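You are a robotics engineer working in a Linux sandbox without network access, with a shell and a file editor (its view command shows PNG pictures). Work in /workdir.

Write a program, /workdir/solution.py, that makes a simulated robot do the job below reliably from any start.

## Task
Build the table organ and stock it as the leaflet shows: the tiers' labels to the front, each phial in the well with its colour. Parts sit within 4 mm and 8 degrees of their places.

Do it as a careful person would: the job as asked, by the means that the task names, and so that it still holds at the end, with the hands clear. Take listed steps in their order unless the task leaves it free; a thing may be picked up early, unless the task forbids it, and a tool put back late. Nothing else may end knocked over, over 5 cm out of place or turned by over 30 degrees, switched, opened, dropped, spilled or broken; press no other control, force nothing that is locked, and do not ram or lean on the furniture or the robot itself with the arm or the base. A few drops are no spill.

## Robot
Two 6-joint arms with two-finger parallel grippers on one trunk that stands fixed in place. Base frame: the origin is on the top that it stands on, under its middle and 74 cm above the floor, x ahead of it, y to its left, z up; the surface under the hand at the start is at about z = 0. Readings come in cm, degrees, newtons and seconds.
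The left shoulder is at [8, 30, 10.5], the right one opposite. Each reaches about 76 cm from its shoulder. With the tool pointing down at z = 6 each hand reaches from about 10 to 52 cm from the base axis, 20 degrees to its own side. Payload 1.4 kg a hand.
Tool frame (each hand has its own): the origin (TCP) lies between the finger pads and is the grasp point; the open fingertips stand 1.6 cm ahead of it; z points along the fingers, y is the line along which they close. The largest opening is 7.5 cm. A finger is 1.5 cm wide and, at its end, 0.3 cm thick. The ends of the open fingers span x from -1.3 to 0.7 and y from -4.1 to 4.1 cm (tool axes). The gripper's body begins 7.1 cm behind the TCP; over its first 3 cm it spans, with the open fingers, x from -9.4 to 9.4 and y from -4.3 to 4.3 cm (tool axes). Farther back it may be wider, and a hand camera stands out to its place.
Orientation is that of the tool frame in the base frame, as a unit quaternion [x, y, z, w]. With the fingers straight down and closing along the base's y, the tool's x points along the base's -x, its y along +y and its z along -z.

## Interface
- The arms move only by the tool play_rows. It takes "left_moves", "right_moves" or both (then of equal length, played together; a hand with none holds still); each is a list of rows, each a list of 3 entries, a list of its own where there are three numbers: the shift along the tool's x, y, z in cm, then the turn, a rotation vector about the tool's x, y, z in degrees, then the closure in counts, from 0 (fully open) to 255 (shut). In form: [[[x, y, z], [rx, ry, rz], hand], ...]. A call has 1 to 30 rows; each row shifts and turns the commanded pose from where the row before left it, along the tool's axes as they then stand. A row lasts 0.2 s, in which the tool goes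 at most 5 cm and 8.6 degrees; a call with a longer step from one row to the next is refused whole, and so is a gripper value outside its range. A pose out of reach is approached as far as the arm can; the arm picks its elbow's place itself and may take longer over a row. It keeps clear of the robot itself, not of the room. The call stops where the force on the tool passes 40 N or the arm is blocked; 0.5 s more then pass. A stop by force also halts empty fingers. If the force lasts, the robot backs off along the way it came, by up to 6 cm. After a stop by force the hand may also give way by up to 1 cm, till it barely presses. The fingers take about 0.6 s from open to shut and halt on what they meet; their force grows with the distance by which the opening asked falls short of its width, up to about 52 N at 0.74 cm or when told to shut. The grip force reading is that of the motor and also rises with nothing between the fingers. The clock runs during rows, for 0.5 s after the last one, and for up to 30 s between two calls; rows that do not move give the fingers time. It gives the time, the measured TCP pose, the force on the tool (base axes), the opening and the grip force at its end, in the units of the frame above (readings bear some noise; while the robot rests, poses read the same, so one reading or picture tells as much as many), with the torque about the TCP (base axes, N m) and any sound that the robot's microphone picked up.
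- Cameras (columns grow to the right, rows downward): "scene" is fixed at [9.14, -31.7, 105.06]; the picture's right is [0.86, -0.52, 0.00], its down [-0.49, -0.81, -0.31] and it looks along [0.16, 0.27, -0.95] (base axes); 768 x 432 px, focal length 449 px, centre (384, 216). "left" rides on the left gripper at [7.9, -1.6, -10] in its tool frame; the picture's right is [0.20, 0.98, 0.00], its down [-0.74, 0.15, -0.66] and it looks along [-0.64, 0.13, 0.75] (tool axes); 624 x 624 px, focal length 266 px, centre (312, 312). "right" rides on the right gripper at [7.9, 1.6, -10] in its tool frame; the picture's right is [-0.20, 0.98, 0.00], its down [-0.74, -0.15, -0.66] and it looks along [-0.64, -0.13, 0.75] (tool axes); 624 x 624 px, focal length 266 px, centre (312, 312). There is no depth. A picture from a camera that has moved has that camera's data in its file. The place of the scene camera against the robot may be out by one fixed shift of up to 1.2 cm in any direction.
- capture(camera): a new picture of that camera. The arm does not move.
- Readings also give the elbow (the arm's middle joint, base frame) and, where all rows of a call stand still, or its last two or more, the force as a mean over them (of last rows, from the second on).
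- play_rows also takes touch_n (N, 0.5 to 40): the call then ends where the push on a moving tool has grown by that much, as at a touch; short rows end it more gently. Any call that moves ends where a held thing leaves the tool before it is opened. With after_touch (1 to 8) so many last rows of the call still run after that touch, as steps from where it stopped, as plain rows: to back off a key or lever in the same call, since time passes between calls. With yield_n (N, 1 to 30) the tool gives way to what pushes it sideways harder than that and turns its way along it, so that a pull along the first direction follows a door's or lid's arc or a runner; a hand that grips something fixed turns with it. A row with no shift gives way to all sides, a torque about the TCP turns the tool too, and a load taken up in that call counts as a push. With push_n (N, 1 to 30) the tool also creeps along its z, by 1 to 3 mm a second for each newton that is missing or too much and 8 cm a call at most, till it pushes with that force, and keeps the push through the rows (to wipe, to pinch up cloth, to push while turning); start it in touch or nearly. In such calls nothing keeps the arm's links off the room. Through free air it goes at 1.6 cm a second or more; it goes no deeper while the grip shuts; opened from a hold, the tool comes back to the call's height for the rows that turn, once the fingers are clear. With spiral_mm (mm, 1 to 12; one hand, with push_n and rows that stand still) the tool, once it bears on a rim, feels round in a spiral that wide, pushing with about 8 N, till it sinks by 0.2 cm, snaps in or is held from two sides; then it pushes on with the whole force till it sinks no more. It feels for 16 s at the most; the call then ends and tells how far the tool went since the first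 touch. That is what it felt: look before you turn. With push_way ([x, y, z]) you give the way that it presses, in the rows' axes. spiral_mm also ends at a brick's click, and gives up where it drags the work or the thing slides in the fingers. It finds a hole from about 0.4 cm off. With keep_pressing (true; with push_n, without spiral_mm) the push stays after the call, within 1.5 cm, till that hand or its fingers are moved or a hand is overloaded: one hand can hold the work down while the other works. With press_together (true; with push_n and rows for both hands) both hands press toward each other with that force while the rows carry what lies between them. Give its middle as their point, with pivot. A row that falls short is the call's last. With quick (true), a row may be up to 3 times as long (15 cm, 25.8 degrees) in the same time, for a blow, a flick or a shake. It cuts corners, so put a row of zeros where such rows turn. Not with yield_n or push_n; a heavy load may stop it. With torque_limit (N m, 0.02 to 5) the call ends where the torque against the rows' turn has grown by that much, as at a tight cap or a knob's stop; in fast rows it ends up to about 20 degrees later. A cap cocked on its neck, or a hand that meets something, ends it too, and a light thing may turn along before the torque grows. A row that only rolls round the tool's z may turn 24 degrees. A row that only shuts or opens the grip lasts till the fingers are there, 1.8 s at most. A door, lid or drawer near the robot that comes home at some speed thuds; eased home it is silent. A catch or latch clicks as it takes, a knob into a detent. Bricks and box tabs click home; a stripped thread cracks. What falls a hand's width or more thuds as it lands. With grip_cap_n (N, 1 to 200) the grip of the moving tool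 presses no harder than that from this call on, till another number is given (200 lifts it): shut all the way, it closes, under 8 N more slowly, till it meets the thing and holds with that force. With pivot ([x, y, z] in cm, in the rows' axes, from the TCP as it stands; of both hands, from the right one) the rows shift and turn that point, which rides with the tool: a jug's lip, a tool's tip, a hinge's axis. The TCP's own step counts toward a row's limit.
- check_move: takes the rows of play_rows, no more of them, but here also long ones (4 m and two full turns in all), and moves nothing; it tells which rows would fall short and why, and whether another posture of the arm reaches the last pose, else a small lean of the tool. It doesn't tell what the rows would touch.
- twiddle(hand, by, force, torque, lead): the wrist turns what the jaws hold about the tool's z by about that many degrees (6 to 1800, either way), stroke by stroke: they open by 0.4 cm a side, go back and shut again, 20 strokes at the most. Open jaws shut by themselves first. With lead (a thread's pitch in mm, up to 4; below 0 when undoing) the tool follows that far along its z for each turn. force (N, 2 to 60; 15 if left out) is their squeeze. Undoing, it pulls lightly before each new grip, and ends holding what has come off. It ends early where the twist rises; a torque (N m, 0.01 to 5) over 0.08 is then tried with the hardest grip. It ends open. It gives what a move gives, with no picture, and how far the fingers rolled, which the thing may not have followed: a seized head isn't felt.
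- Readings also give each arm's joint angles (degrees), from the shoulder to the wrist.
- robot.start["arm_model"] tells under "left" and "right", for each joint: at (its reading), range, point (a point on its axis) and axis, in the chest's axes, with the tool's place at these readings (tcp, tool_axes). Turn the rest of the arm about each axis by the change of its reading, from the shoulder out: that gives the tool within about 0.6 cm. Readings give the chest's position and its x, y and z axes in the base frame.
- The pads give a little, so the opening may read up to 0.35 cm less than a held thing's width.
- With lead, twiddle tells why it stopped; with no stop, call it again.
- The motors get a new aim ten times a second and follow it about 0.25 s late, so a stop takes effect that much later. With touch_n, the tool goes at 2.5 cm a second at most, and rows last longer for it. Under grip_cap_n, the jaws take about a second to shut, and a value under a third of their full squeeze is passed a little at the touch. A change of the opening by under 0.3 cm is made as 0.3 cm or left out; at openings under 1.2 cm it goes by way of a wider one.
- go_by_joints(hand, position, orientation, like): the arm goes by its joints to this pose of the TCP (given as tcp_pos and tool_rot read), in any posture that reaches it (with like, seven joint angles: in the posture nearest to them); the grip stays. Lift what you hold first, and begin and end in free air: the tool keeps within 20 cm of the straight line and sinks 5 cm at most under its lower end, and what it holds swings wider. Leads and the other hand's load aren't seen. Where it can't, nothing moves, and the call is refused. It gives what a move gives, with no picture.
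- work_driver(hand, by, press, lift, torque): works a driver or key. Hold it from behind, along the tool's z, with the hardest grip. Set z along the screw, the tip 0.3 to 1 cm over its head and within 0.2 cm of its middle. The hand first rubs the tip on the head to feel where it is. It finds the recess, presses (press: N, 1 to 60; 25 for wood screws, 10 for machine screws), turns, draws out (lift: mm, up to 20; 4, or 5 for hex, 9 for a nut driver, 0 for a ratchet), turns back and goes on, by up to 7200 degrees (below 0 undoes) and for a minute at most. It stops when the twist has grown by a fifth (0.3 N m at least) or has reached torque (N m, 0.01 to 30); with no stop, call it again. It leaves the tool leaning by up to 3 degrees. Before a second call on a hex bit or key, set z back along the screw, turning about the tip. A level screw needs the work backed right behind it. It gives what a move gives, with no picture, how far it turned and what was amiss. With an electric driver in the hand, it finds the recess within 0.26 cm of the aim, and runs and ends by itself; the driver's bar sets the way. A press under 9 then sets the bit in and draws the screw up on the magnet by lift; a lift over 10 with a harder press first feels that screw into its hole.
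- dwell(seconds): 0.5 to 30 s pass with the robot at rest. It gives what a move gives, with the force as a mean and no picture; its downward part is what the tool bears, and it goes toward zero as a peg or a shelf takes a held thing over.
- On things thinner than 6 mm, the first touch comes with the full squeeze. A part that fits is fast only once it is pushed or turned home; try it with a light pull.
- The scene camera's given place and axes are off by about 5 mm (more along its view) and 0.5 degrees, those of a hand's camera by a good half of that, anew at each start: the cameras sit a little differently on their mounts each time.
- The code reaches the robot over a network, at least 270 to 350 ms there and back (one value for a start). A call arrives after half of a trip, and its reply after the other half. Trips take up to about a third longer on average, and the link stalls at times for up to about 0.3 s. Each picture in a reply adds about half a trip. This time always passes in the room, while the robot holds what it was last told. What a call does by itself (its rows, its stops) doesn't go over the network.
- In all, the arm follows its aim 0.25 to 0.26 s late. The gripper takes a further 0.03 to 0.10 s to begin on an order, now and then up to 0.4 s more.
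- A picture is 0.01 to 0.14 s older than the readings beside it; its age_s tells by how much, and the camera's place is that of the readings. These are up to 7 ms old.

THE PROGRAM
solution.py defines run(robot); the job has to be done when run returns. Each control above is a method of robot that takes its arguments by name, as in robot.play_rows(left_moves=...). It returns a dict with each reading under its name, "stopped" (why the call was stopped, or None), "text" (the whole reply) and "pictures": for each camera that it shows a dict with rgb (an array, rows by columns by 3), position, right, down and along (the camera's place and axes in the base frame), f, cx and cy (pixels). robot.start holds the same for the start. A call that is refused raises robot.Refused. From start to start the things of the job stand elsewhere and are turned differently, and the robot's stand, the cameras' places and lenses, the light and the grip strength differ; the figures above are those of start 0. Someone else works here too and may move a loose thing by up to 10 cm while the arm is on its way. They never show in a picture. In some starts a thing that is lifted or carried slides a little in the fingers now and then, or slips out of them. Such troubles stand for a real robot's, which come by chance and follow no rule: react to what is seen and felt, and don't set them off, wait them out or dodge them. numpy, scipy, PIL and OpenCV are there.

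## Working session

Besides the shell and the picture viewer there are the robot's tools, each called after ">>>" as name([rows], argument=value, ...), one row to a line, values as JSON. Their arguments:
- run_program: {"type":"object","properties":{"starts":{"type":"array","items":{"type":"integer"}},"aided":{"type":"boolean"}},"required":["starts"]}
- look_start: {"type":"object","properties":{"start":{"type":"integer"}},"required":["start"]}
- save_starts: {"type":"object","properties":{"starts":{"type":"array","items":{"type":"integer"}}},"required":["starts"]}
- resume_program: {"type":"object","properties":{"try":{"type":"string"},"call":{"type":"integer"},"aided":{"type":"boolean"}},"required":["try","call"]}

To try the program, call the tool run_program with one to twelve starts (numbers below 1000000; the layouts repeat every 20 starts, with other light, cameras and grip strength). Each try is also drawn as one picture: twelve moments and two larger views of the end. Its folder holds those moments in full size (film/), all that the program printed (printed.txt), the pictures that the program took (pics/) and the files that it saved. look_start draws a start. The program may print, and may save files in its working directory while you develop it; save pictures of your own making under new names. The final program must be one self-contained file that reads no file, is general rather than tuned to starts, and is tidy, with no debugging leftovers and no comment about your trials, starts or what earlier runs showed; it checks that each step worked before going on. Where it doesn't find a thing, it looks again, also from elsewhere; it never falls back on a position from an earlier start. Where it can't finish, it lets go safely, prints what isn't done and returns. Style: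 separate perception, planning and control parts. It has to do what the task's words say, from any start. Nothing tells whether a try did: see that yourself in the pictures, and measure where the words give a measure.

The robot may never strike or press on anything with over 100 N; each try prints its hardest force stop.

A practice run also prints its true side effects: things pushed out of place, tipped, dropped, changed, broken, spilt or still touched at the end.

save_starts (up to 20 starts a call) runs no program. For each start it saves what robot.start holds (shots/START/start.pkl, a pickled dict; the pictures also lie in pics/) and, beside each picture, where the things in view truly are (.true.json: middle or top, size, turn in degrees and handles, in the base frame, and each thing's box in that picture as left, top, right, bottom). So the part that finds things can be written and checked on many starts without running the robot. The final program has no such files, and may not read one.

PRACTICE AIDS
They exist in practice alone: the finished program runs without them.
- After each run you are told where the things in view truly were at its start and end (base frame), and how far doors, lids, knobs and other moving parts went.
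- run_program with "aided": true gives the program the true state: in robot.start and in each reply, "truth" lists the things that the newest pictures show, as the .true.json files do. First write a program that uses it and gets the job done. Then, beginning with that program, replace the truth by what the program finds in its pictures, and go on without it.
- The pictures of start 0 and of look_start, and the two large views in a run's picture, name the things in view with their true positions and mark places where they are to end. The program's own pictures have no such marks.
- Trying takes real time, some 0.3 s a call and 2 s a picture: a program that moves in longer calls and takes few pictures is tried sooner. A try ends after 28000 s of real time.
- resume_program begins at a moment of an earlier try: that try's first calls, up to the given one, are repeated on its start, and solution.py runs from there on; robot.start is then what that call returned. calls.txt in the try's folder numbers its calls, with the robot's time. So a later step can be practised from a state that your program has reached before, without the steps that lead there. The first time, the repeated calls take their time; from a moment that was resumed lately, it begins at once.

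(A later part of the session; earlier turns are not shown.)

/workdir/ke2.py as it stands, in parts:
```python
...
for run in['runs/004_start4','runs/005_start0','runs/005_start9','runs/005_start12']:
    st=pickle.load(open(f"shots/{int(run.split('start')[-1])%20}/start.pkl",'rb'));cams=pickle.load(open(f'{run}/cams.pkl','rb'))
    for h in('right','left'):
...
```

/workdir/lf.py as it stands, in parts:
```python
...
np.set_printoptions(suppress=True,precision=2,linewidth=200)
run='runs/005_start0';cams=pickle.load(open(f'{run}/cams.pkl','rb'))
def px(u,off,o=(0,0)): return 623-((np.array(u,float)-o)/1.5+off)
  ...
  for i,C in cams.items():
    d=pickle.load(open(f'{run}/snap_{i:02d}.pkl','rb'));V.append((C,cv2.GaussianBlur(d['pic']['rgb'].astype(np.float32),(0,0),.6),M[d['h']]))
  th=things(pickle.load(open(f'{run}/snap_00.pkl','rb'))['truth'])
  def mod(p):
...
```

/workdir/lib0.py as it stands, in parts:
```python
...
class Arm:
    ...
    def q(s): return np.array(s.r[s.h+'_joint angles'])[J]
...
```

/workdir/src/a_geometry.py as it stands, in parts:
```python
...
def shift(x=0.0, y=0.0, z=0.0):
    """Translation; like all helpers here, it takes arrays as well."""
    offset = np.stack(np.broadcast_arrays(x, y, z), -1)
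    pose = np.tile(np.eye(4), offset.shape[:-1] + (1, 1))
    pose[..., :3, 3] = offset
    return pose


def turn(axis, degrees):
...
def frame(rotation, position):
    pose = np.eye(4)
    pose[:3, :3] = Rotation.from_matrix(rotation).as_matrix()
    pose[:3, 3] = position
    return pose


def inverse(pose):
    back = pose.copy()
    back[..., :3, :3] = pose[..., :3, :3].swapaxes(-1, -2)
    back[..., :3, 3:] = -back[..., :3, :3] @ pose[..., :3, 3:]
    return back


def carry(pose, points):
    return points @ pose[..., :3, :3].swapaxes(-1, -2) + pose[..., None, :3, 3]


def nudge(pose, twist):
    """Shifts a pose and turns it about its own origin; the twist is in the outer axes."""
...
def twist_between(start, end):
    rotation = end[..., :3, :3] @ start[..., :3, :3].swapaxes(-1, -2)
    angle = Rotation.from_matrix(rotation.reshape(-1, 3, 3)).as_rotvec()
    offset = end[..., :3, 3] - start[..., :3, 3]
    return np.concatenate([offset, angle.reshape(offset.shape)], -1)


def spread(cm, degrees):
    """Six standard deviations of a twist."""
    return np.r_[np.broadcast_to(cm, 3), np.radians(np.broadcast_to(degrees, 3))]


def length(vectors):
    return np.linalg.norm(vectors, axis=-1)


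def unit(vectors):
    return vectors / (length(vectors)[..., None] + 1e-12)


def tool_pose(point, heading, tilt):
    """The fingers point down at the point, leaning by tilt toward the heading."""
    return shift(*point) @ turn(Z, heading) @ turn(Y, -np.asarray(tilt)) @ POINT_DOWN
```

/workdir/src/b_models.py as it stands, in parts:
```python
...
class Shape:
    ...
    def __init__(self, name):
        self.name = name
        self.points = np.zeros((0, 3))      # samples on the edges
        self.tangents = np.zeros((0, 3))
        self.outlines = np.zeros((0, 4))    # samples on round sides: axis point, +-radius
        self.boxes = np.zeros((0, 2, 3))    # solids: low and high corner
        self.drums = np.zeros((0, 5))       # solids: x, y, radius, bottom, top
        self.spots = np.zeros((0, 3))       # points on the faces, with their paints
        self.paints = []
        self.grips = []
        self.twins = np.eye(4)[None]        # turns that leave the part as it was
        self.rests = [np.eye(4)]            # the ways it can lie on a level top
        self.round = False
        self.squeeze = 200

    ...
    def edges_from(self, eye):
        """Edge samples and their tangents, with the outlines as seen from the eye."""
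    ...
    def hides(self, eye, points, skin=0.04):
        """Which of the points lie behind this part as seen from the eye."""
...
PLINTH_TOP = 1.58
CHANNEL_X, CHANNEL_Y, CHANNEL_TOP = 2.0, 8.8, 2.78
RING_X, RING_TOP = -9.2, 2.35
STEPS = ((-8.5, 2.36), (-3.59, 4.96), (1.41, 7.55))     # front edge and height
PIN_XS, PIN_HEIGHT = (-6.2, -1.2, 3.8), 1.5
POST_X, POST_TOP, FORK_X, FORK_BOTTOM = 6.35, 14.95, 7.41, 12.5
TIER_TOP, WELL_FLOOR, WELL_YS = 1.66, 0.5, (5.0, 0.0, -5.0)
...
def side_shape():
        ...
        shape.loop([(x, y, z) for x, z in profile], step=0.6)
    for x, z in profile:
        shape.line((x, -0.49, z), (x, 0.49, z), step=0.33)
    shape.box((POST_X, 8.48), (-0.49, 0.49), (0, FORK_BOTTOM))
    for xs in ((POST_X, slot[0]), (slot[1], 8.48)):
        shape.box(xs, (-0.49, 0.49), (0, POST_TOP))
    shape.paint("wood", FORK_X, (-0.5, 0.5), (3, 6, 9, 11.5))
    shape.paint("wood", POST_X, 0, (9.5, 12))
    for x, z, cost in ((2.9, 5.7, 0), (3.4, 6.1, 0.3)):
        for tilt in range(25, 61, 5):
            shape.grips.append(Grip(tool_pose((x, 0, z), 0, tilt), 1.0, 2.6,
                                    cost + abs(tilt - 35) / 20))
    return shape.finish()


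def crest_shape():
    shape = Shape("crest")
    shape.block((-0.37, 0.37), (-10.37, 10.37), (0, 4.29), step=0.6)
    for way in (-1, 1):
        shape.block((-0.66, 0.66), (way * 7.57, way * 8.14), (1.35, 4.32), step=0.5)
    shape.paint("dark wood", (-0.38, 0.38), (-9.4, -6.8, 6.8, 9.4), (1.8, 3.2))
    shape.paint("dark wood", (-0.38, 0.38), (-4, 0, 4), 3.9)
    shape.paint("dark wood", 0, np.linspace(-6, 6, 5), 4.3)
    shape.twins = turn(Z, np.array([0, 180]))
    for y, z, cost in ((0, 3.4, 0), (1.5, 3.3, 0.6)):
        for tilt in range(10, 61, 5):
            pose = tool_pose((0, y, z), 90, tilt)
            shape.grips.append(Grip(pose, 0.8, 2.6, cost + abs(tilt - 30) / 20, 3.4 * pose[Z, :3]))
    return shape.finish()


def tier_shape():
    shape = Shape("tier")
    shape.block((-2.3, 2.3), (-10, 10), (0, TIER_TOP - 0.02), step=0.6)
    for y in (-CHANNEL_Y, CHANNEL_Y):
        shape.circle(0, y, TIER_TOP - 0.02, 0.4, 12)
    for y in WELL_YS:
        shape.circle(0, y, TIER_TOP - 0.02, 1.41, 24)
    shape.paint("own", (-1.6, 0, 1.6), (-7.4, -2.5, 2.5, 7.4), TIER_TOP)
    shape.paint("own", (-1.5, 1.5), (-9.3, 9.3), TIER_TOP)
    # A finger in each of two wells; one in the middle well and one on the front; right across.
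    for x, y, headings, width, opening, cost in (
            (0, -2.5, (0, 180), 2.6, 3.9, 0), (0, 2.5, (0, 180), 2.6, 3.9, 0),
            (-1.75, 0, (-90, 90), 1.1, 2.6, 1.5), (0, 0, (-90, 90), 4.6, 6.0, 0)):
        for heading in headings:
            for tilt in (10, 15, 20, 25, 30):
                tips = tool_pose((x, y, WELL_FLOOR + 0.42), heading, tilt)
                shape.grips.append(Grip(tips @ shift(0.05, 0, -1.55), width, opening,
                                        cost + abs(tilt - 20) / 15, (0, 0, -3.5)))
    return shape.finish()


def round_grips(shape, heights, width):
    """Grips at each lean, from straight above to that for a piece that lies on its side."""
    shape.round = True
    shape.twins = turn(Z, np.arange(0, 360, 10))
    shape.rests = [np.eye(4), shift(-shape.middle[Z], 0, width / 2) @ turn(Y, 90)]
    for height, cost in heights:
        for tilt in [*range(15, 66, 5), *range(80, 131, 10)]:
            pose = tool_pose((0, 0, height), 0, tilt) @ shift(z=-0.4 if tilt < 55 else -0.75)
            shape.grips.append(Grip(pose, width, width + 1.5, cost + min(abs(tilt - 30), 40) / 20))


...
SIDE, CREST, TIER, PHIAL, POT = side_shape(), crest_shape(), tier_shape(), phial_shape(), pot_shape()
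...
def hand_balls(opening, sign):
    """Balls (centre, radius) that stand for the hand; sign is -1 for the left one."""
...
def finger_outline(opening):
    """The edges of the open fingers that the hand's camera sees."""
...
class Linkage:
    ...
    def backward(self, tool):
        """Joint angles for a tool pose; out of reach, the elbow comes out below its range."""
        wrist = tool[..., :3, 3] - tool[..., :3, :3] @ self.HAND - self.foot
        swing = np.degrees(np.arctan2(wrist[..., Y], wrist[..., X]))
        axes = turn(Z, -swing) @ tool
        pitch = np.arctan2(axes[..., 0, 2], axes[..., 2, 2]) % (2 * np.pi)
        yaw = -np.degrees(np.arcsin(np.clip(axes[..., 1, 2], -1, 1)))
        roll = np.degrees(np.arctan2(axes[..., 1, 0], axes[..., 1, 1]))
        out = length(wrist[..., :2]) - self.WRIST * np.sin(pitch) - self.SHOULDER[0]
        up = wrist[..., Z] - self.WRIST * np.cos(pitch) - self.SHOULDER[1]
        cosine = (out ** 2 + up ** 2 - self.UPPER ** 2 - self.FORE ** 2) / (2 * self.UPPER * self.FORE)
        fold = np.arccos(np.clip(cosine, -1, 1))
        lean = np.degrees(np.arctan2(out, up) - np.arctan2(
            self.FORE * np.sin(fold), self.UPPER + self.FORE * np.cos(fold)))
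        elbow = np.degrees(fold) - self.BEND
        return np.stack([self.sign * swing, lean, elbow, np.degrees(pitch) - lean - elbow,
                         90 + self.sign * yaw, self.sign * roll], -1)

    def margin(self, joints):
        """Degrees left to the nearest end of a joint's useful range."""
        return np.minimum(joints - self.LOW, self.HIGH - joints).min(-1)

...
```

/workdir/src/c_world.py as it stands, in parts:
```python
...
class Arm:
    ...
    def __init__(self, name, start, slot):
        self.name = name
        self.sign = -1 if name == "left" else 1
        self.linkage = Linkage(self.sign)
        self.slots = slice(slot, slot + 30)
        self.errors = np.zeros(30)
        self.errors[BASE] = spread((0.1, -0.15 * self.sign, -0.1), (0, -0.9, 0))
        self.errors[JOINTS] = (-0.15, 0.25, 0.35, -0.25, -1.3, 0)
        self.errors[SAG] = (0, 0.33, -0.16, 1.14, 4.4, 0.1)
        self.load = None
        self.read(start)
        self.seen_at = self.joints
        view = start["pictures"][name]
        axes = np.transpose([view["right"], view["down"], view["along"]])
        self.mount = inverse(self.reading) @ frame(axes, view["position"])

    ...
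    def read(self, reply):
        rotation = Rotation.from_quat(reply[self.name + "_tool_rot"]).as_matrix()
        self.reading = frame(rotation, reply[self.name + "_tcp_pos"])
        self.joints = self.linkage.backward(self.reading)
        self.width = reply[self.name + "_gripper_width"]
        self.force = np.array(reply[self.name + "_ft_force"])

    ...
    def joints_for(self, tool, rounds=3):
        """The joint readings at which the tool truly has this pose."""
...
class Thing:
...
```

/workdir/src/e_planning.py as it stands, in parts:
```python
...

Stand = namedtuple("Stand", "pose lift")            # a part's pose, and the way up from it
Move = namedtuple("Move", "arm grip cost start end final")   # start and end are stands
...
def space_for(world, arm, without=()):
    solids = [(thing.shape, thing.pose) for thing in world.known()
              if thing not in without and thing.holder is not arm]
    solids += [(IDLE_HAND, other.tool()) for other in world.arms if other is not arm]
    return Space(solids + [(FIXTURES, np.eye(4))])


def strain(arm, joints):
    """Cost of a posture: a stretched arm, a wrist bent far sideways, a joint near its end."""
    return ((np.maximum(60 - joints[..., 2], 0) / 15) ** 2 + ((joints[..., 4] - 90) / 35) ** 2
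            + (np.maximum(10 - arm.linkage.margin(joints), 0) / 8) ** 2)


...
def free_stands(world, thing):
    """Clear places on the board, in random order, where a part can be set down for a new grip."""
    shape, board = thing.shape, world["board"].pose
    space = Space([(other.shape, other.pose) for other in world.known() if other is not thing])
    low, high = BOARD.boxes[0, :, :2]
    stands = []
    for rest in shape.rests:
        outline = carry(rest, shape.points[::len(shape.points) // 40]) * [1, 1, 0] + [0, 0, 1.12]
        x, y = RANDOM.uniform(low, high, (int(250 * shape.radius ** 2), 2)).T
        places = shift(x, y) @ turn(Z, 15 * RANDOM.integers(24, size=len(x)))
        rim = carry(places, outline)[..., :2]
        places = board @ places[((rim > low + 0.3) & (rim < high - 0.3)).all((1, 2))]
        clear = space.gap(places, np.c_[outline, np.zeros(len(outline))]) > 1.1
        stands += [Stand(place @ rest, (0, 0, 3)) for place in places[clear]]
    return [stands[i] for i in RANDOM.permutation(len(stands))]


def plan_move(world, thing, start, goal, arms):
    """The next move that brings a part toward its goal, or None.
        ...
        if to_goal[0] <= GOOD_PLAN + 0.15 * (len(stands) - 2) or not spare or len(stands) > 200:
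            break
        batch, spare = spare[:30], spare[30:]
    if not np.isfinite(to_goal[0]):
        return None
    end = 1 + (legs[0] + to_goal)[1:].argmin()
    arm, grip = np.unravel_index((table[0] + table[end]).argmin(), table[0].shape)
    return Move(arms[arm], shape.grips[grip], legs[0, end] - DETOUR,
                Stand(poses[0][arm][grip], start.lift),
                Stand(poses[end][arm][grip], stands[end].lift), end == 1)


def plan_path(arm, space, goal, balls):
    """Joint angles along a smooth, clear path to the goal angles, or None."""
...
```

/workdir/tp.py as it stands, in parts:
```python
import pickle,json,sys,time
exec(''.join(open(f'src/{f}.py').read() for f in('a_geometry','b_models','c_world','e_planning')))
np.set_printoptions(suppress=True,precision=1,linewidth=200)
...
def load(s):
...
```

```bash
cd /workdir; python - <<'E'
s=open('src/b_models.py').read()
s=s.replace("for tilt in [*range(15, 66, 5), *range(80, 131, 10)]:","for tilt in [*range(15, 66, 5), *range(80, 131, 10), -60, -70, -80]:").replace("shift(z=-0.4 if tilt < 55 else -0.75)","shift(z=-0.4 if 0 < tilt < 55 else -0.75)")
s=s.replace("for y, z, cost in ((0, 3.4, 0), (1.5, 3.3, 0.6)):","for y, z, cost in ((0, 3.4, 0), (1.5, 3.3, 0.6), (-3, 3.3, 1.5)):")
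open('src/b_models.py','w').write(s)
E
cat > src/d_perception.py <<'E'
class Picture:
    """A hand camera's picture, with the edges in it and the part that the hand leaves free."""

    def __init__(self, view, arm):
        self.arm = arm
        self.rgb = cv2.GaussianBlur(view["rgb"].astype(np.float32), (0, 0), 0.6)
        self.size = np.array(self.rgb.shape[1::-1])
        self.focal, self.centre = view["f"], np.array([view["cx"], view["cy"]]) - 0.5
        self.camera = arm.camera()
        self.edge_maps = {}
        covered = np.zeros(self.rgb.shape[:2], np.uint8)
        lens = nudge(arm.mount, arm.errors[MOUNT])
        balls = hand_balls(arm.width, arm.sign)
        fingers = balls[balls[:, 3] == 0, :3]
        for way in (-1, 1):
            for piece in (fingers[:, Z] > -1.5, fingers[:, Z] < -1.3):
                outline = self.project(fingers[piece & (way * fingers[:, Y] >= 0)], lens)
                cv2.fillConvexPoly(covered, cv2.convexHull(outline.astype(np.int32)), 1)
        covered[int(self.project(np.array([[0.6, 0, -6.2]]), lens)[0, 1]):] = 1
        self.free = cv2.dilate(covered, np.ones((11, 11), np.uint8)) == 0
        self.free[:3] = self.free[-3:] = self.free[:, :3] = self.free[:, -3:] = False

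    def project(self, points, camera=None):
        seen = carry(inverse(self.camera if camera is None else camera), points)
        return self.centre + self.focal * seen[..., :2] / np.maximum(seen[..., 2:], 0.3)

    def cells(self, pixels):
        """Row and column indices; what is outside of the picture lands on its border."""
        cells = np.clip(pixels + 0.5, 0, self.size - 1).astype(int)
        return cells[..., 1], cells[..., 0]

    def normals(self, points, tangents, camera=None):
        along = self.project(points + 0.02 * tangents, camera) - self.project(points, camera)
        return unit(along)[..., ::-1] * [1, -1]

    def edge_map(self, reach):
        """For eight directions: how much of an edge lies within so many pixels of each pixel."""
        if reach not in self.edge_maps:
            if reach == 0:
                levels = cv2.GaussianBlur(np.log(self.rgb + 25), (0, 0), 0.7)
                gx, gy = cv2.Sobel(levels, -1, 1, 0) / 8, cv2.Sobel(levels, -1, 0, 1) / 8
                maps = [length(gx * np.cos(a) + gy * np.sin(a)).astype(np.float32)
                        for a in np.arange(8) * np.pi / 8]
                maps = [np.tanh(np.maximum(maps[i] - 1.5 * maps[i - 4] - 0.004, 0) / 0.04) * self.free
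                        for i in range(8)]
            else:
                disc = cv2.getStructuringElement(cv2.MORPH_ELLIPSE, (reach + 1, reach + 1))
                maps = [cv2.GaussianBlur(cv2.dilate(m, disc), (0, 0), reach / 2) for m in self.edge_map(0)]
            self.edge_maps[reach] = np.array(maps, np.float32)
        return self.edge_maps[reach]

    def edge_response(self, pixels, normals, reach):
        direction = np.rint(np.arctan2(normals[..., 1], normals[..., 0]) * 8 / np.pi).astype(int) % 8
        return self.edge_map(reach)[(direction, *self.cells(pixels))]

    def edges_across(self, pixels, normals, reach):
        """Offsets and strengths of the five strongest edges along each normal."""
        offsets = np.arange(-reach - 1, reach + 1.01, 0.5)
        profile = 0
        for aside in (-1, 0, 1):
            at = (pixels + aside * normals[:, ::-1] * [1, -1])[:, None] + offsets[:, None] * normals[:, None]
            profile = profile + cv2.remap(self.rgb, at.astype(np.float32), None, cv2.INTER_LINEAR,
                                          borderMode=cv2.BORDER_REPLICATE) / 3
        slope = length(profile[:, 2:] - profile[:, :-2])
        before, here, after = slope[:, :-2], slope[:, 1:-1], slope[:, 2:]
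        peak = (here >= before) & (here > after)
        places = offsets[2:-2] + peak * 0.25 * (before - after) / np.minimum(before - 2 * here + after, -1e-6)
        contrast = here / (length(profile[:, 2:-2]) + 40)
        strength = peak * contrast ** 2 / (contrast ** 2 + 0.06 ** 2)
        strongest = np.argsort(-strength, 1)[:, :5]
        return np.take_along_axis(places, strongest, 1), np.take_along_axis(strength, strongest, 1)


class EdgeMatch:
    """The picture's edges near a part's visible edge samples."""

    def __init__(self, picture, pose, points, tangents, reach):
        points, tangents = carry(pose, points), tangents @ pose[:3, :3].T
        pixels, normals = picture.project(points), picture.normals(points, tangents)
        depth = carry(inverse(picture.camera), points)[:, Z:]
        slope = np.c_[picture.focal * normals, -(normals * (pixels - picture.centre)).sum(1)] / depth
        slope = slope @ picture.camera[:3, :3].T
        self.jacobian = np.c_[slope, np.cross(points - pose[:3, 3], slope)]
        self.places, self.strengths = picture.edges_across(pixels, normals, reach)

    def weigh(self, twist, tolerance):
        """Where the edges lie once the part has moved by the twist, and how sure each is."""
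        miss = (self.places - (self.jacobian @ twist)[:, None]) / np.reshape(tolerance, (-1, 1))
        weights = self.strengths * np.exp(-0.5 * miss ** 2)
        total = weights.sum(1)
        return (weights * self.places).sum(1) / (total + 1e-9), total / (total + 0.25)


def transport(source, target):
    """Turns a twist about one point into the same motion about another."""
    matrix = np.eye(6)
    matrix[:3, 3:] = np.cross(np.eye(3), target - source).T
    return matrix


def both_axes(rotation):
    return np.kron(np.eye(2), rotation[:3, :3])


class World:
    """The arms and the things, with the joint uncertainty of all of them."""

    EDGE_BIAS = spread(0.02, 0.12)      # what one picture can't tell about a part's pose

    def __init__(self, start, kit):
        self.arms = [Arm("left", start, 0), Arm("right", start, 30)]
        self.things = {name: Thing(name, shape, colour, 60 + 6 * i)
                       for i, (name, shape, colour) in enumerate(kit)}
        self.cov = np.diag(np.r_[Arm.PRIOR, Arm.PRIOR, np.zeros(6 * len(kit))] ** 2)

    def __getitem__(self, name):
        return self.things[name]

    def known(self):
        return [thing for thing in self.things.values() if thing.local is not None]

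    def rewrite(self, slots, rows, noise):
        """Makes these states the linear function of all states that rows gives, plus noise."""
        change = np.eye(len(self.cov))
        change[slots] = rows
        self.cov = change @ self.cov @ change.T
        self.cov[slots, slots] += np.diag(np.square(noise))

    def own_rows(self, slots):
        return np.eye(len(self.cov))[slots]

    def arm_rows(self, arm, camera):
        """The pose of the arm's camera or tool, and its twist as a function of the states."""
        probes = arm.errors + 1e-4 * np.vstack([np.zeros(30), np.eye(30)])
        poses = arm.camera(probes) if camera else arm.tool(errors=probes)
        return poses[0], twist_between(poses[0], poses[1:]).T / 1e-4 @ self.own_rows(arm.slots)

    def thing_rows(self, thing):
        if not thing.holder:
            return self.own_rows(thing.slots)
        tool, rows = self.arm_rows(thing.holder, False)
        return (transport(tool[:3, 3], thing.pose[:3, 3]) @ rows
                + both_axes(tool) @ self.own_rows(thing.slots))

    def age(self, arm):
        """The slack of a joint is drawn anew as the joint turns."""
        kept = np.exp(-abs(arm.joints - arm.seen_at) / 12 - 0.01)
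        slots = slice(arm.slots.start + SLACK.start, arm.slots.stop)
        self.rewrite(slots, kept[:, None] * self.own_rows(slots), Arm.SLACK_SPREAD * np.sqrt(1 - kept ** 2))
        arm.errors[SLACK] *= kept
        arm.seen_at = arm.joints

    def put(self, thing, pose, doubt):
        """Starts a thing afresh at this pose."""
        thing.local = inverse(thing.holder.tool()) @ pose if thing.holder else pose
        thing.missed = False
        self.rewrite(thing.slots, 0, doubt)

    def loosen(self, thing, doubt):
        """The thing may have moved by this much; a held one turns about the grip."""
        lever = transport(np.zeros(3), thing.local[:3, 3]) if thing.holder else np.eye(6)
        self.cov[thing.slots, thing.slots] += lever @ np.diag(doubt ** 2) @ lever.T

    def correct(self, change):
        for arm in self.arms:
            arm.errors += change[arm.slots]
        for thing in self.known():
            thing.local = nudge(thing.local, change[thing.slots])

    def assume(self, rows, values, doubt):
        """Takes in that rows times the states' errors has these values."""
        gain = self.cov @ rows.T @ np.linalg.inv(rows @ self.cov @ rows.T + np.diag(np.square(doubt)))
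        self.correct(gain @ values)
        self.cov -= gain @ rows @ self.cov

    def attach(self, thing, arm, held):
        """The fingers have shut on the thing, and drawn it into the plane of the pose held."""
        self.age(arm)
        tool, rows = self.arm_rows(arm, False)
        rows = self.own_rows(thing.slots) - transport(tool[:3, 3], thing.pose[:3, 3]) @ rows
        self.rewrite(thing.slots, both_axes(tool).T @ rows, np.zeros(6))
        thing.local, thing.holder, arm.load = inverse(tool) @ thing.pose, arm, thing
        self.loosen(thing, spread((0.04, 0.5, 0.04), (3, 0.4, 3)))
        drawn = [1, 3, 5]
        about_grip = transport(thing.local[:3, 3], np.zeros(3))[drawn]
        self.assume(about_grip @ self.own_rows(thing.slots),
                    about_grip @ twist_between(thing.local, held), spread(0.08, 0.6)[drawn])

    def detach(self, thing, doubt):
        arm = thing.holder
        self.age(arm)
        self.rewrite(thing.slots, self.thing_rows(thing), doubt)
        thing.local, thing.holder, arm.load = thing.pose, None, None

    def visible(self, picture, points, without=None):
        """Which points are in the picture and hidden neither by the hand nor by a known thing."""
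        seen = picture.free[picture.cells(picture.project(points))]
        for thing in self.known():
            if thing is not without and not thing.missed and seen.any():
                back = inverse(thing.pose)
                seen[seen] = ~thing.shape.hides((back @ picture.camera)[:3, 3], carry(back, points[seen]))
        return seen

    def samples(self, picture, thing):
        pose = thing.pose
        points, tangents = thing.shape.edges_from((inverse(pose) @ picture.camera)[:3, 3])
        seen = self.visible(picture, carry(pose, points))
        return points[seen], tangents[seen]

    def relative_rows(self, picture, things):
        """The things' twists as the camera sees them, as a function of the states."""
        camera, rows = self.arm_rows(picture.arm, True)
        return np.vstack([self.thing_rows(thing) - transport(camera[:3, 3], thing.pose[:3, 3]) @ rows
                          for thing in things])

    def align(self, picture, samples):
        """A first guess of the states' errors, from a search over the camera's likely poses."""
        things = [thing for thing in samples if thing.holder is not picture.arm]
        if not things:
            return np.zeros(len(self.cov))
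        anchor = max(things, key=lambda thing: len(samples[thing][0]))
        rows = self.relative_rows(picture, [anchor])
        doubt = rows @ self.cov @ rows.T + np.diag(self.EDGE_BIAS ** 2)
        points = np.vstack([carry(thing.pose, samples[thing][0]) for thing in things])
        tangents = np.vstack([samples[thing][1] @ thing.pose[:3, :3].T for thing in things])
        chosen = RANDOM.permutation(len(points))[:300]
        points, normals = points[chosen], picture.normals(points[chosen], tangents[chosen])
        pose, root = anchor.pose, np.linalg.cholesky(doubt)

        def pixels(draws):
            return picture.project(carry(nudge(pose, draws @ root.T) @ inverse(pose), points))

        draws = 1.5 * RANDOM.normal(size=(1200, 6))
        blur = np.median(length(pixels(draws[:40]) - picture.project(points)))
        if blur < 2:
            return np.zeros(len(self.cov))
        for reach in [8] * (2 if blur > 8 else 0) + [4, 4, 2, 2]:
            scores = picture.edge_response(pixels(draws), normals, reach).mean(1) - 0.001 * length(draws) ** 2
            elite = draws[np.argsort(-scores)[:30]]
            draws = np.vstack([elite, elite[RANDOM.integers(30, size=400)] + RANDOM.normal(size=(400, 6))
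                               @ np.linalg.cholesky(0.4 * np.cov(elite.T) + 0.003 * np.eye(6)).T])
        return self.cov @ rows.T @ np.linalg.solve(doubt, root @ elite[0])

    def fit(self, picture, samples, change):
        """Fits the things' edges, starting from a change of the states.

        Returns the change, the covariance after it, and how well each thing's edges match.
        """
        things = list(samples)
        rows = self.relative_rows(picture, things)
        doubt = rows @ self.cov @ rows.T + np.diag(np.tile(self.EDGE_BIAS ** 2, len(things)))
        twists = rows @ change
        poses = [thing.pose for thing in things]
        blocks = [slice(6 * i, 6 * i + 6) for i in range(len(things))]
        for tolerances in ((3, 3, 2.3, 2.3, 1.7, 1.7, 1.3), (1.3, 1, 1, 0.8, 0.8, 0.8)):
            begin = twists
            matches = [EdgeMatch(picture, nudge(pose, begin[block]), *samples[thing], 2 * tolerances[0] + 2)
                       for thing, pose, block in zip(things, poses, blocks)]
            for tolerance in tolerances:
                information, pull, quality = np.zeros(doubt.shape), np.zeros(len(doubt)), {}
                for thing, match, block in zip(things, matches, blocks):
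                    places, weights = match.weigh((twists - begin)[block], tolerance)
                    weighted = match.jacobian.T * weights
                    information[block, block] = weighted @ match.jacobian
                    pull[block] = weighted @ (places + match.jacobian @ begin[block])
                    quality[thing] = weights.mean()
                solved = np.linalg.inv(np.eye(len(doubt)) + information @ doubt)
                twists = doubt @ solved @ pull
        gain = self.cov @ rows.T @ solved
        return gain @ pull, self.cov - gain @ information @ rows @ self.cov, quality

    def observe(self, picture):
        """Takes a picture in. Returns how well each thing that should show in it does."""
        self.age(picture.arm)
        picture.camera = picture.arm.camera()
        samples = {thing: self.samples(picture, thing) for thing in self.known()}
        samples = {thing: seen for thing, seen in samples.items() if len(seen[0]) >= 12}
        if not samples:
            return {}
        change, cov, quality = self.fit(picture, samples, self.align(picture, samples))
        good = {thing: seen for thing, seen in samples.items() if quality[thing] > MATCHED}
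        if good and len(good) < len(samples):
            change, cov, _ = self.fit(picture, good, change)
        if good:
            self.correct(change)
            self.cov = (cov + cov.T) / 2
        picture.camera = picture.arm.camera()
        picture.counts = {thing: len(seen[0]) for thing, seen in samples.items()}  #DEV
        return quality

    def sight_fingers(self, picture):
        """Finds how the camera sits on its mount, from the outline of the open fingers."""
        arm, outline = picture.arm, finger_outline(picture.arm.width)
        twist, doubt = np.zeros(6), np.diag(spread(0.3, 0.25) ** 2)
        picture.camera = lens = nudge(arm.mount, arm.errors[MOUNT])
        for tolerance in (6, 5, 4, 3, 2, 1.5, 1, 1, 0.8):
            match = EdgeMatch(picture, nudge(np.eye(4), twist), outline.points, outline.tangents,
                              2 * tolerance + 2)
            begin = twist
            for _ in range(3):
                places, weights = match.weigh(twist - begin, tolerance)
                weighted = match.jacobian.T * weights
                twist = np.linalg.solve(weighted @ match.jacobian + np.linalg.inv(doubt),
                                        weighted @ (places + match.jacobian @ begin))
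        if weights.mean() > MATCHED:
            rows = -transport(lens[:3, 3], np.zeros(3)) @ self.own_rows(arm.slots)[MOUNT]
            self.assume(rows[:3], twist[:3], np.full(3, 0.06))
        picture.camera = arm.camera()
        log("fingers", arm.name, round(weights.mean(), 2), twist[:3])  #DEV


MATCHED = 0.38      # the share of a part's edges that has to be found where they should be


E
```

```text
(no output)
```

```bash
cd /workdir; ls -la src; cat > src/z_kit.py <<'E'
ROWS = {"head": ("yellow", "orange", "green"), "heart": ("pink", "purple", "white"),
        "base": ("brown", "blue", "red")}       # from the top down, and from left to right
KIT = [("plinth", PLINTH, None), ("board", BOARD, None), ("leaflet", LEAFLET, None),
       ("right side", SIDE, None), ("left side", SIDE, None), ("crest", CREST, None),
       ("head", TIER, "yellow"), ("heart", TIER, "pink"), ("base", TIER, "brown"),
       *[(colour, PHIAL, colour) for row in ROWS.values() for colour in row[::-1]],
       ("pot", POT, None)]


E
cat > src/dev_truth.py <<'E'
def truth_poses(truth):  #DEV
    o={}  #DEV
    sides=sorted([t for t in truth if 'side' in t['name']],key=lambda t:t['centre'][1])  #DEV
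    for t in truth:  #DEV
        k=[k for k in('plinth','side','crest','tier','phial','pot') if k in t['name']]  #DEV
        if not k: continue  #DEV
        k=k[0];n=t['name'].split()[0] if k in('tier','phial') else k  #DEV
        if k=='side': n='right side' if t is sides[0] else 'left side'  #DEV
        if t['tilt']>80 and k in('pot','phial'): o[n]=shift(*t['centre'][:2],t['foot_top_z'][0])@turn(Z,t['yaw']+90)@(POT if k=='pot' else PHIAL).rests[1]  #DEV
        else: o[n]=shift(*t['centre'][:2],t['foot_top_z'][0])@turn(Z,t['yaw']+90)  #DEV
    return o  #DEV
E
cat > tt.py <<'E'
import pickle,sys,time
log=print
exec(''.join(open(f'src/{f}.py').read() for f in('a_geometry','b_models','c_world','d_perception','z_kit','dev_truth')))
np.set_printoptions(suppress=True,precision=2,linewidth=250)
run=sys.argv[1];st=pickle.load(open(f"shots/{int(run.split('start')[-1])%20}/start.pkl",'rb'));w=World(st,KIT);cams=pickle.load(open(f'{run}/cams.pkl','rb'))
tp={}
for i in range(8): tp.update(truth_poses(pickle.load(open(f'{run}/snap_{i:02d}.pkl','rb'))['truth']))
tp.update(truth_poses(pickle.load(open(f'{run}/snap_00.pkl','rb'))['truth']))
tp['board']=tp['plinth']
for n,T in tp.items(): w.put(w[n],T,spread((.1,.1,.02),(.15,.15,1)))
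for a in w.arms: w.sight_fingers(Picture(st['pictures'][a.name],a))
for i in range(26):
    d=pickle.load(open(f'{run}/snap_{i:02d}.pkl','rb'));a=w.arms[d['h']=='right'];a.read(d['r']);t0=time.time();p=Picture(d['pic'],a);C0=p.camera;q=w.observe(p)
    e=twist_between(C0,p.camera);f=twist_between(cams[i],p.camera)
    print(i,a.name[0],f'{time.time()-t0:.2f}s innov',e[:3],np.degrees(e[3:]),'vs',f[:3],' '.join(f'{t.name[:3]}{v:.2f}'.replace('0.','.') for t,v in q.items()))
for n,T in tp.items():
    e=twist_between(T,w[n].pose);print(n,e[:3],np.degrees(e[3:]),end=' | ')
for a in w.arms: print(a.errors[JOINTS],a.errors[SAG],a.errors[MOUNT][:3],a.errors[BASE][:3])
E
python tt.py runs/005_start9
```

```text
total 68
drwxr-xr-x 2 agent agent  4096 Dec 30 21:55 .
drwxr-xr-x 8 agent agent  4096 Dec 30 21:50 ..
-rw-r--r-- 1 agent agent  3123 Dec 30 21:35 a_geometry.py
-rw-r--r-- 1 agent agent 19115 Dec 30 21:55 b_models.py
-rw-r--r-- 1 agent agent  3349 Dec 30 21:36 c_world.py
-rw-r--r-- 1 agent agent 16417 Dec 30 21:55 d_perception.py
-rw-r--r-- 1 agent agent  9703 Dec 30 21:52 e_planning.py
fingers left 0.73 [-0.15  0.22 -0.1 ]
fingers right 0.73 [-0.22  0.27  0.22]
0 l 0.29s innov [-0.03 -0.01  0.14] [-0.75 -0.51  0.72] vs [-0.01  0.05  0.05] boa.65 rig.78 lef.71 gre.75 yel.68 whi.43 pin.69 blu.74 bro.73 pot.66
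1 r 0.23s innov [-0.12 -0.18  0.13] [-1.59 -0.13  1.56] vs [0.01 0.02 0.01] pli.78 boa.73 cre.75 hea.79 hea.76 bas.76
2 r 0.22s innov [0.06 0.01 0.05] [ 0.12  0.19 -0.12] vs [ 0.01 -0.01  0.02] pli.75 boa.70 rig.73 lef.71 cre.74 hea.77 hea.76 bas.79 yel.74 whi.72 pin.75 red.77 blu.75 bro.78 pot.68
3 r 0.21s innov [ 0.03 -0.1   0.04] [-0.13 -0.13  0.1 ] vs [ 0.01 -0.02  0.03] pli.77 boa.73 rig.74 lef.73 gre.77 ora.76 yel.76 whi.77 pur.75 pin.75 red.75 blu.78 bro.77 pot.73
4 r 0.20s innov [ 0.03  0.05 -0.01] [-0.07  0.05 -0.18] vs [ 0.05 -0.02  0.05] pli.75 boa.73 rig.75 lef.72 cre.73 hea.77 bas.79 yel.76 whi.72 pin.72 red.75 blu.76 bro.77 pot.70
5 r 0.19s innov [ 0.07 -0.02 -0.11] [-0.13 -0.13  0.03] vs [0.04 0.   0.04] pli.76 boa.71 cre.71 hea.78 hea.75 bas.79
6 r 0.18s innov [-0.07  0.16  0.03] [0.19 0.22 0.26] vs [ 0.02 -0.02  0.03] pli.78 boa.68 cre.75 hea.77 hea.74 bas.78
7 r 0.18s innov [-0.02  0.03 -0.02] [-0.03  0.26 -0.38] vs [0.03 0.   0.07] pli.63 boa.67 cre.75 hea.75 hea.74 bas.77
8 r 0.07s innov [-0.04 -0.04  0.01] [ 0.09 -0.01  0.06] vs [ 0.03 -0.02  0.  ] pli.77 boa.71 rig.76 lef.77 cre.74 hea.78 bas.77 gre.76 yel.76 whi.74 blu.73 bro.77 pot.75
9 r 0.04s innov [-0.    0.02  0.03] [ 0.18 -0.16  0.07] vs [0.02 0.04 0.01] pli.77 boa.69 cre.76 hea.75 hea.75 bas.77
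10 l 0.26s innov [-0.06  0.02 -0.03] [ 0.14 -0.08  0.06] vs [0.02 0.02 0.02] pli.71 boa.66 rig.75 lef.74 gre.73 ora.71 yel.66 whi.70 pur.73 pin.72 red.73 blu.74 bro.70 pot.64
11 l 0.25s innov [ 0.07 -0.07 -0.03] [ 0.14 -0.14 -0.02] vs [-0.02  0.02  0.02] boa.61 lef.73 gre.72 ora.69 yel.70 whi.66 pur.72 pin.70 red.69 blu.71 bro.72 pot.64
12 l 0.28s innov [-0.05 -0.09 -0.02] [ 0.04  0.1  -0.06] vs [ 0.01  0.02 -0.03] pli.72 boa.60 rig.75 lef.72 cre.73 hea.62 bas.70 gre.72 ora.68 yel.70 whi.75 pur.73 pin.75 red.76 blu.69 bro.71 pot.65
13 l 0.23s innov [ 0.1  -0.04 -0.01] [ 0.06 -0.07  0.18] vs [-0.02 -0.    0.02] pli.73 boa.67 rig.72 lef.72 cre.76 hea.75 hea.71 bas.71 yel.74 whi.69 pin.70 blu.72 bro.74 pot.71
14 l 0.24s innov [ 0.06  0.01 -0.04] [ 0.04 -0.11  0.05] vs [ 0.05 -0.01  0.08] pli.75 boa.68 rig.75 cre.75 hea.78 hea.70 bas.72
15 l 0.11s innov [ 0.    0.04 -0.03] [ 0.09  0.03 -0.17] vs [-0.01 -0.03  0.05] pli.76 boa.68 cre.75 hea.78 hea.71 bas.73
16 l 0.11s innov [-0.04 -0.07  0.03] [-0.04  0.06 -0.2 ] vs [0.06 0.05 0.02] pli.71 boa.68 rig.72 lef.70 cre.72 hea.74 hea.70 bas.74 gre.73 ora.72 yel.69 whi.73 pur.72 pin.67 red.72 blu.73 bro.69 pot.66
17 l 0.19s innov [ 0.04  0.04 -0.01] [ 0.13 -0.07  0.23] vs [0.01 0.01 0.  ] boa.62 gre.73 yel.69 whi.65 pur.73 pin.71 blu.74 bro.75 pot.59Traceback (most recent call last):
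  File "/workdir/tt.py", line 14, in <module>
    e=twist_between(C0,p.camera);f=twist_between(cams[i],p.camera)
                                                 ~~~~^^^
KeyError: 18
```

```bash
cd /workdir; python - <<'E'
s=open('src/b_models.py').read()
s=s.replace("        self.round = False\n","        self.keys = np.zeros((1, 3))        # the points that have to meet its seat\n        self.round = False\n")
s=s.replace("    for x, z, cost in ((2.9, 5.7, 0)","    shape.keys = np.array([(-8.5, 0, 0), (8.5, 0, 0)])\n    for x, z, cost in ((2.9, 5.7, 0)")
s=s.replace("    shape.twins = turn(Z, np.array([0, 180]))\n","    shape.twins = turn(Z, np.array([0, 180]))\n    shape.keys = np.array([(0, -CHANNEL_Y, 0), (0, CHANNEL_Y, 0)])\n")
s=s.replace("    # A finger in each of two wells","    shape.keys = np.array([(0, -CHANNEL_Y, 0), (0, CHANNEL_Y, 0)])\n    # A finger in each of two wells")
open('src/b_models.py','w').write(s)
s=open('src/e_planning.py').read()
s=s.replace('''Stand = namedtuple("Stand", "pose lift")            # a part's pose, and the way up from it''','''# A part's pose, the way up from it, and how deep the part sits in its seat there.
Stand = namedtuple("Stand", "pose lift depth", defaults=[(0, 0, 3), 0])''')
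s=s.replace('''                Stand(poses[0][arm][grip], start.lift),
                Stand(poses[end][arm][grip], stands[end].lift), end == 1)''','''                start._replace(pose=poses[0][arm][grip]),
                stands[end]._replace(pose=poses[end][arm][grip]), end == 1)''').replace("Stand(place @ rest, (0, 0, 3))","Stand(place @ rest)")
s=s.replace('''def strain(''','''def across_sides(world, x, z):
    """A pose midway between the same point of both sides, with its y axis through both."""
    right, left = (carry(world[name].pose, np.array([[x, 0, z]]))[0] for name in SIDE_NAMES)
    across = unit(left - right)
    forward = unit(np.cross(across, world["plinth"].pose[:3, Z]))
    return frame(np.c_[forward, across, np.cross(forward, across)], (left + right) / 2)


def seat_of(world, thing):
    """Where the thing belongs, from the present poses of the parts that carry it."""
    plinth = world["plinth"].pose
    if thing.shape is SIDE:
        y = CHANNEL_Y * (2 * SIDE_NAMES.index(thing.name) - 1)
        return Stand(plinth @ shift(CHANNEL_X, y, PLINTH_TOP), (0, 0, 3), CHANNEL_TOP - PLINTH_TOP)
    if thing.shape is CREST:
        return Stand(across_sides(world, FORK_X, FORK_BOTTOM), (0, 0, 3.3), POST_TOP - FORK_BOTTOM)
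    if thing.shape is TIER:
        step = 2 - list(ROWS).index(thing.name)
        return Stand(across_sides(world, PIN_XS[step], STEPS[step][1]), (-1.2, 0, 3), PIN_HEIGHT)
    if thing.shape is POT:
        return Stand(plinth @ shift(RING_X, 0, PLINTH_TOP), (0, 0, 2.4), RING_TOP - PLINTH_TOP)
    tier, row = next(item for item in ROWS.items() if thing.name in item[1])
    well = shift(0, WELL_YS[row.index(thing.name)], WELL_FLOOR)
    return Stand(world[tier].pose @ well, (0, 0, 2.8), TIER_TOP - WELL_FLOOR)


def nearest_twin(shape, pose, near):
    """Of the poses that look the same as this one, the one that is turned most like near."""
    if shape.round:
        axes = pose[:3, :3].T @ near[:3, :3]
        return pose @ turn(Z, np.degrees(np.arctan2(axes[1, 0] - axes[0, 1], axes[0, 0] + axes[1, 1])))
    twins = pose @ shape.twins
    return twins[length(twist_between(twins, near)[:, 3:]).argmin()]


def strain(''')
open('src/e_planning.py','w').write(s)
s=open('src/z_kit.py').read()
s=s.replace('KIT = [','SIDE_NAMES = ("right side", "left side")\nKIT = [').replace('("right side", SIDE, None), ("left side", SIDE, None), ("crest"','*[(name, SIDE, None) for name in SIDE_NAMES], ("crest"')
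open('src/z_kit.py','w').write(s)
E
cat > src/f_control.py <<'E'
# ======================================================================================
# Control
# ======================================================================================

OPEN = 7.5


class Trouble(Exception):
    """A step didn't work out; the job looks again and tries anew."""


class Driver:
    """Moves the arms and takes the pictures."""

    def __init__(self, robot, world):
        self.robot, self.world = robot, world
        self.closure = {arm: 0 for arm in world.arms}

    def play(self, arm, readings, **options):
        """Leads the tool through these poses, given as they would read. Returns why it stopped."""
        poses = np.concatenate([arm.reading[None], readings])
        steps = twist_between(np.eye(4), inverse(poses[:-1]) @ poses[1:])
        rows = [[step[:3].tolist(), np.degrees(step[3:]).tolist(), self.closure[arm]] for step in steps]
        for first in range(0, len(rows), 30):
            reply = self.robot.play_rows(**{arm.name + "_moves": rows[first:first + 30]}, **options)
            for each in self.world.arms:
                each.read(reply)
            record(reply, arm, poses, options)  #DEV
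            if reply["stopped"]:
                break
        return reply["stopped"]

    def open_to(self, arm, opening):
        self.closure[arm] = round(255 * (1 - opening / OPEN))

    def work_fingers(self, arm, opening, squeeze=200):
        self.open_to(arm, opening)
        self.play(arm, np.array([arm.reading] * 2), grip_cap_n=squeeze)

    def glide(self, arm, tool, step=1.0, **options):
        """Goes straight to a true tool pose, by so many cm a row."""
        twist = twist_between(arm.reading, arm.linkage.forward(arm.joints_for(tool)))
        rows = int(max(length(twist[:3]) / step, length(twist[3:]) / 0.07)) + 1
        return self.play(arm, nudge(arm.reading, np.arange(1, rows + 1)[:, None] / rows * twist), **options)

    def travel(self, arm, tool):
        """Goes to a true tool pose along a clear path."""
        goal = arm.joints_for(tool)
        if arm.linkage.margin(goal) < -1:
            raise Trouble("out of reach")
        balls = hand_balls(max(arm.width, OPEN * (1 - self.closure[arm] / 255)), arm.sign)
        if arm.load:
            hull = arm.load.shape.hull()
            balls = np.vstack([balls, np.c_[carry(arm.load.local, hull[:, :3]), hull[:, 3]]])
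        path = plan_path(arm, space_for(self.world, arm), goal, balls)
        if path is None:
            raise Trouble("no clear path")
        tools = arm.linkage.forward(path)
        steps = twist_between(tools[:-1], tools[1:])
        effort = np.maximum(length(steps[:, :3]) / 4.0, np.degrees(length(steps[:, 3:])) / 7.0)
        effort = np.r_[0, np.cumsum(effort + 1e-6)]
        time = np.linspace(0, 1, int(1.6 * effort[-1]) + 4)[1:]
        gone = effort[-1] * (3 * time ** 2 - 2 * time ** 3)
        joints = np.transpose([np.interp(gone, effort, angles) for angles in path.T])
        stopped = self.play(arm, arm.linkage.forward(joints))
        if stopped:
            raise Trouble(stopped)

    def settle(self, arm, tool, keys=np.zeros((1, 3)), within=0.06, tries=4):
        """Corrects till the key points (tool frame) are where this tool pose puts them."""
        for _ in range(tries):
            now = arm.tool()
            miss = (carry(tool, keys) - carry(now, keys)) * [1, 1, 0.4]
            twist = twist_between(now, tool)
            log("  settle", miss.ravel(), np.degrees(twist[3:]))  #DEV
            if length(miss).max() < within and np.degrees(length(twist[3:])) < 1:
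                return
            self.glide(arm, nudge(now, 0.8 * twist))

    def look(self, arm):
        """Takes a picture in; returns it, and how well the things in view matched."""
        picture = Picture(self.robot.capture(camera=arm.name)["pictures"][arm.name], arm)
        before = arm.camera()  #DEV
        quality = self.world.observe(picture)
        record_look(self, picture, quality, before)  #DEV
        return picture, quality


class Handler:
    """Picks parts up and seats them."""

    def __init__(self, driver):
        self.driver, self.world = driver, driver.world

    def pick(self, thing, move):
        driver, arm, grip = self.driver, move.arm, move.grip
        on_thing = inverse(thing.pose) @ move.start.pose @ grip.pose
        driver.open_to(arm, grip.opening)
        driver.travel(arm, thing.pose @ on_thing @ shift(*grip.away))
        driver.look(arm)
        driver.glide(arm, thing.pose @ on_thing @ shift(*0.55 * np.array(grip.away)), 0.6, touch_n=8)
        driver.look(arm)
        driver.settle(arm, thing.pose @ on_thing @ shift(*0.5 * np.array(grip.away)), within=0.1)
        driver.glide(arm, thing.pose @ on_thing, 0.4, touch_n=8)
        driver.settle(arm, thing.pose @ on_thing, within=0.08)
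        driver.look(arm)
        log("  before grip", twist_between(arm.tool(), thing.pose @ on_thing)[:3])  #DEV
        driver.work_fingers(arm, 0, thing.shape.squeeze)
        log("  width", arm.width, grip.width)  #DEV
        self.world.attach(thing, arm, inverse(on_thing))
        driver.glide(arm, shift(z=move.start.depth + 1.5) @ arm.tool(), 0.4)
        driver.glide(arm, shift(*move.start.lift) @ shift(z=-move.start.depth - 1.5) @ arm.tool(), 0.6)
        self.world.loosen(thing, spread((0.05, 0.02, 0.05), (0.3, 1, 0.3)))
        driver.look(arm)
        miss = twist_between(inverse(on_thing), thing.local)  #DEV
        log("  in hand", miss[:3], np.degrees(miss[3:]), arm.width)  #DEV

    def place(self, thing, move):
        driver, arm, shape = self.driver, move.arm, thing.shape

        def aim(height):
            seat = seat_of(self.world, thing).pose if move.final else move.end.pose
            return shift(z=height) @ nearest_twin(shape, seat, move.end.pose) @ inverse(thing.local)

        def height():
            return (thing.pose[:3, 3] - (aim(0) @ thing.local)[:3, 3])[Z]

        def report(text):  #DEV
            miss = carry(thing.pose, shape.keys) - carry(aim(0) @ thing.local, shape.keys)  #DEV
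            log(" ", text, miss.ravel(), np.degrees(twist_between(aim(0), arm.tool())[3:]), arm.force)  #DEV

        depth = move.end.depth
        driver.travel(arm, shift(*move.end.lift) @ aim(0))
        self.world.loosen(thing, spread((0.03, 0.01, 0.03), (0.2, 0.5, 0.2)))
        driver.look(arm)
        driver.glide(arm, aim(depth + 0.7), 0.5, touch_n=8)
        for attempt in range(6):
            driver.look(arm)
            driver.settle(arm, aim(depth + 0.3), carry(thing.local, shape.keys), 0.04, 6)
            report("hover")  #DEV
            stopped = driver.glide(arm, aim(max(depth - 0.45, -0.2)), 0.08, touch_n=4)
            report(f"entry {bool(stopped)}")  #DEV
            if height() < depth - 0.3 or depth == 0:
                for _ in range(3):
                    stopped = driver.glide(arm, aim(-0.3), 0.12, touch_n=7)
                    report(f"down {bool(stopped)}")  #DEV
                    if height() < 0.15:
                        break
                if height() < 0.2:
                    break
            driver.glide(arm, shift(z=depth + 0.6 - height()) @ arm.tool(), 0.3)
            self.world.loosen(thing, spread((0.05, 0.02, 0.05), (0.3, 1, 0.3)))
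        else:
            raise Trouble("it doesn't go in")
        self.world.loosen(thing, spread((0.05, 0.02, 0.05), (0.3, 1, 0.3)))
        driver.look(arm)
        report("seated")  #DEV
        self.world.detach(thing, spread(0.1, 1))
        driver.work_fingers(arm, move.grip.opening)
        driver.glide(arm, arm.tool() @ shift(*move.grip.away), 0.6)
        driver.look(arm)
        if move.final:  #DEV
            miss = twist_between(nearest_twin(shape, seat_of(self.world, thing).pose, thing.pose), thing.pose)  #DEV
            log("  placed", miss[:3], np.degrees(miss[3:]))  #DEV


E
cat > src/g_job.py <<'E'
def park_pose(arm):
    return tool_pose((25, -33 * arm.sign, 22), 0, 20)


def run(robot):
    world = World(robot.start, KIT)
    driver = Driver(robot, world)
    handler = Handler(driver)
    left, right = world.arms
    dev_start(robot, world)  #DEV
    for arm in world.arms:
        world.sight_fingers(Picture(robot.start["pictures"][arm.name], arm))
        driver.glide(arm, tool_pose((36, -30 * arm.sign, 22), 0, 20), 2.5)
    for arm, point, heading, tilt in ((right, (30, -30, 23), 0, 20), (right, (28, -14, 23), 20, 22),
                                      (right, (30, -8, 23), 50, 30), (right, (25, -33, 22), 0, 20),
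                                      (left, (30, 22, 23), 0, 20), (left, (28, 6, 23), -25, 25),
                                      (left, (25, 33, 22), 0, 20)):
        driver.travel(arm, tool_pose(point, heading, tilt))
        dev_seed(robot, world, arm)  #DEV
        driver.look(arm)
    for name, _, _ in KIT[3:]:
        thing = world[name]
        for _ in range(4):
            start = Stand(thing.pose)
            move = plan_move(world, thing, start, seat_of(world, thing), world.arms)
            log("MOVE", name, move.arm.name, round(move.cost, 1), move.grip.width, move.final, "tilt", round(np.degrees(np.arccos(-move.grip.pose[2, 2]))))  #DEV
            other = left if move.arm is right else right
            if length(other.tool()[:3, 3] - park_pose(other)[:3, 3]) > 3:
                driver.travel(other, park_pose(other))
            handler.pick(thing, move)
            handler.place(thing, move)
            if move.final:
                break
    for arm in world.arms:
        driver.travel(arm, park_pose(arm))
E
cat > src/dev_log.py <<'E'
import pickle, time  #DEV
np.set_printoptions(suppress=True,precision=2,linewidth=250)  #DEV
DEV=dict(log=None,n=0,calls=[],t0=time.time())  #DEV
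def log(*a):  #DEV
    if DEV['log'] is None: DEV['log']=open('log.txt','w')  #DEV
    print(f"{DEV['n']:3d}",*a,file=DEV['log'],flush=True)  #DEV
def record(reply,arm,poses,options):  #DEV
    DEV['n']+=1;DEV['truth']=reply.get('truth')  #DEV
    with open('calls.pkl','ab') as f: pickle.dump(dict(n=DEV['n'],arm=arm.name,poses=poses,options=options,reply={k:v for k,v in reply.items() if k!='pictures'}),f)  #DEV
    if reply['stopped']: log('  STOP',reply['stopped'][:110])  #DEV
def record_look(driver,picture,quality,before):  #DEV
    DEV['n']+=1;w=driver.world;e=twist_between(before,picture.camera)  #DEV
    log('  look',picture.arm.name[0],e[:3],np.degrees(e[3:]),' '.join(f"{t.name[:4]}:{v*100:.0f}/{picture.counts[t]}" for t,v in quality.items() if v<.55 or t.holder))  #DEV
    with open('looks.pkl','ab') as f: pickle.dump(dict(n=DEV['n'],arm=picture.arm.name,camera=picture.camera,width=picture.arm.width,joints=picture.arm.joints,errors=picture.arm.errors.copy(),poses={t.name:t.pose for t in w.known()},held=[t.name for t in w.known() if t.holder],quality={t.name:(v,picture.counts[t]) for t,v in quality.items()}),f)  #DEV
def dev_start(robot,world):  #DEV
    DEV['truth0']=truth_poses(robot.start.get('truth',[]))  #DEV
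def dev_seed(robot,world,arm):  #DEV
    DEV['n']+=1;tp=truth_poses(robot.capture(camera=arm.name)['truth']);tp.update(DEV['truth0'])  #DEV
    if 'plinth' not in tp: tp['plinth']=shift(-1,-14.5,0)@tp['right side']  #DEV
    tp['board']=tp['plinth']  #DEV
    for n,T in tp.items():  #DEV
        if world[n].local is None: world.put(world[n],T,spread((.15,.15,.02),(.15,.15,1)))  #DEV
E
cat > build.sh <<'E'
#!/bin/bash
cd /workdir/src
cat a_geometry.py b_models.py z_kit.py dev_truth.py dev_log.py c_world.py d_perception.py $(ls d_search.py 2>/dev/null) e_planning.py f_control.py g_job.py > ../dev_solution.py
cd ..
if [ "$1" = final ]; then grep -v '#DEV' dev_solution.py > solution.py; else cp dev_solution.py solution.py; fi
python -c "import solution"
E
chmod +x build.sh; ./build.sh
```

```text
(no output)
```

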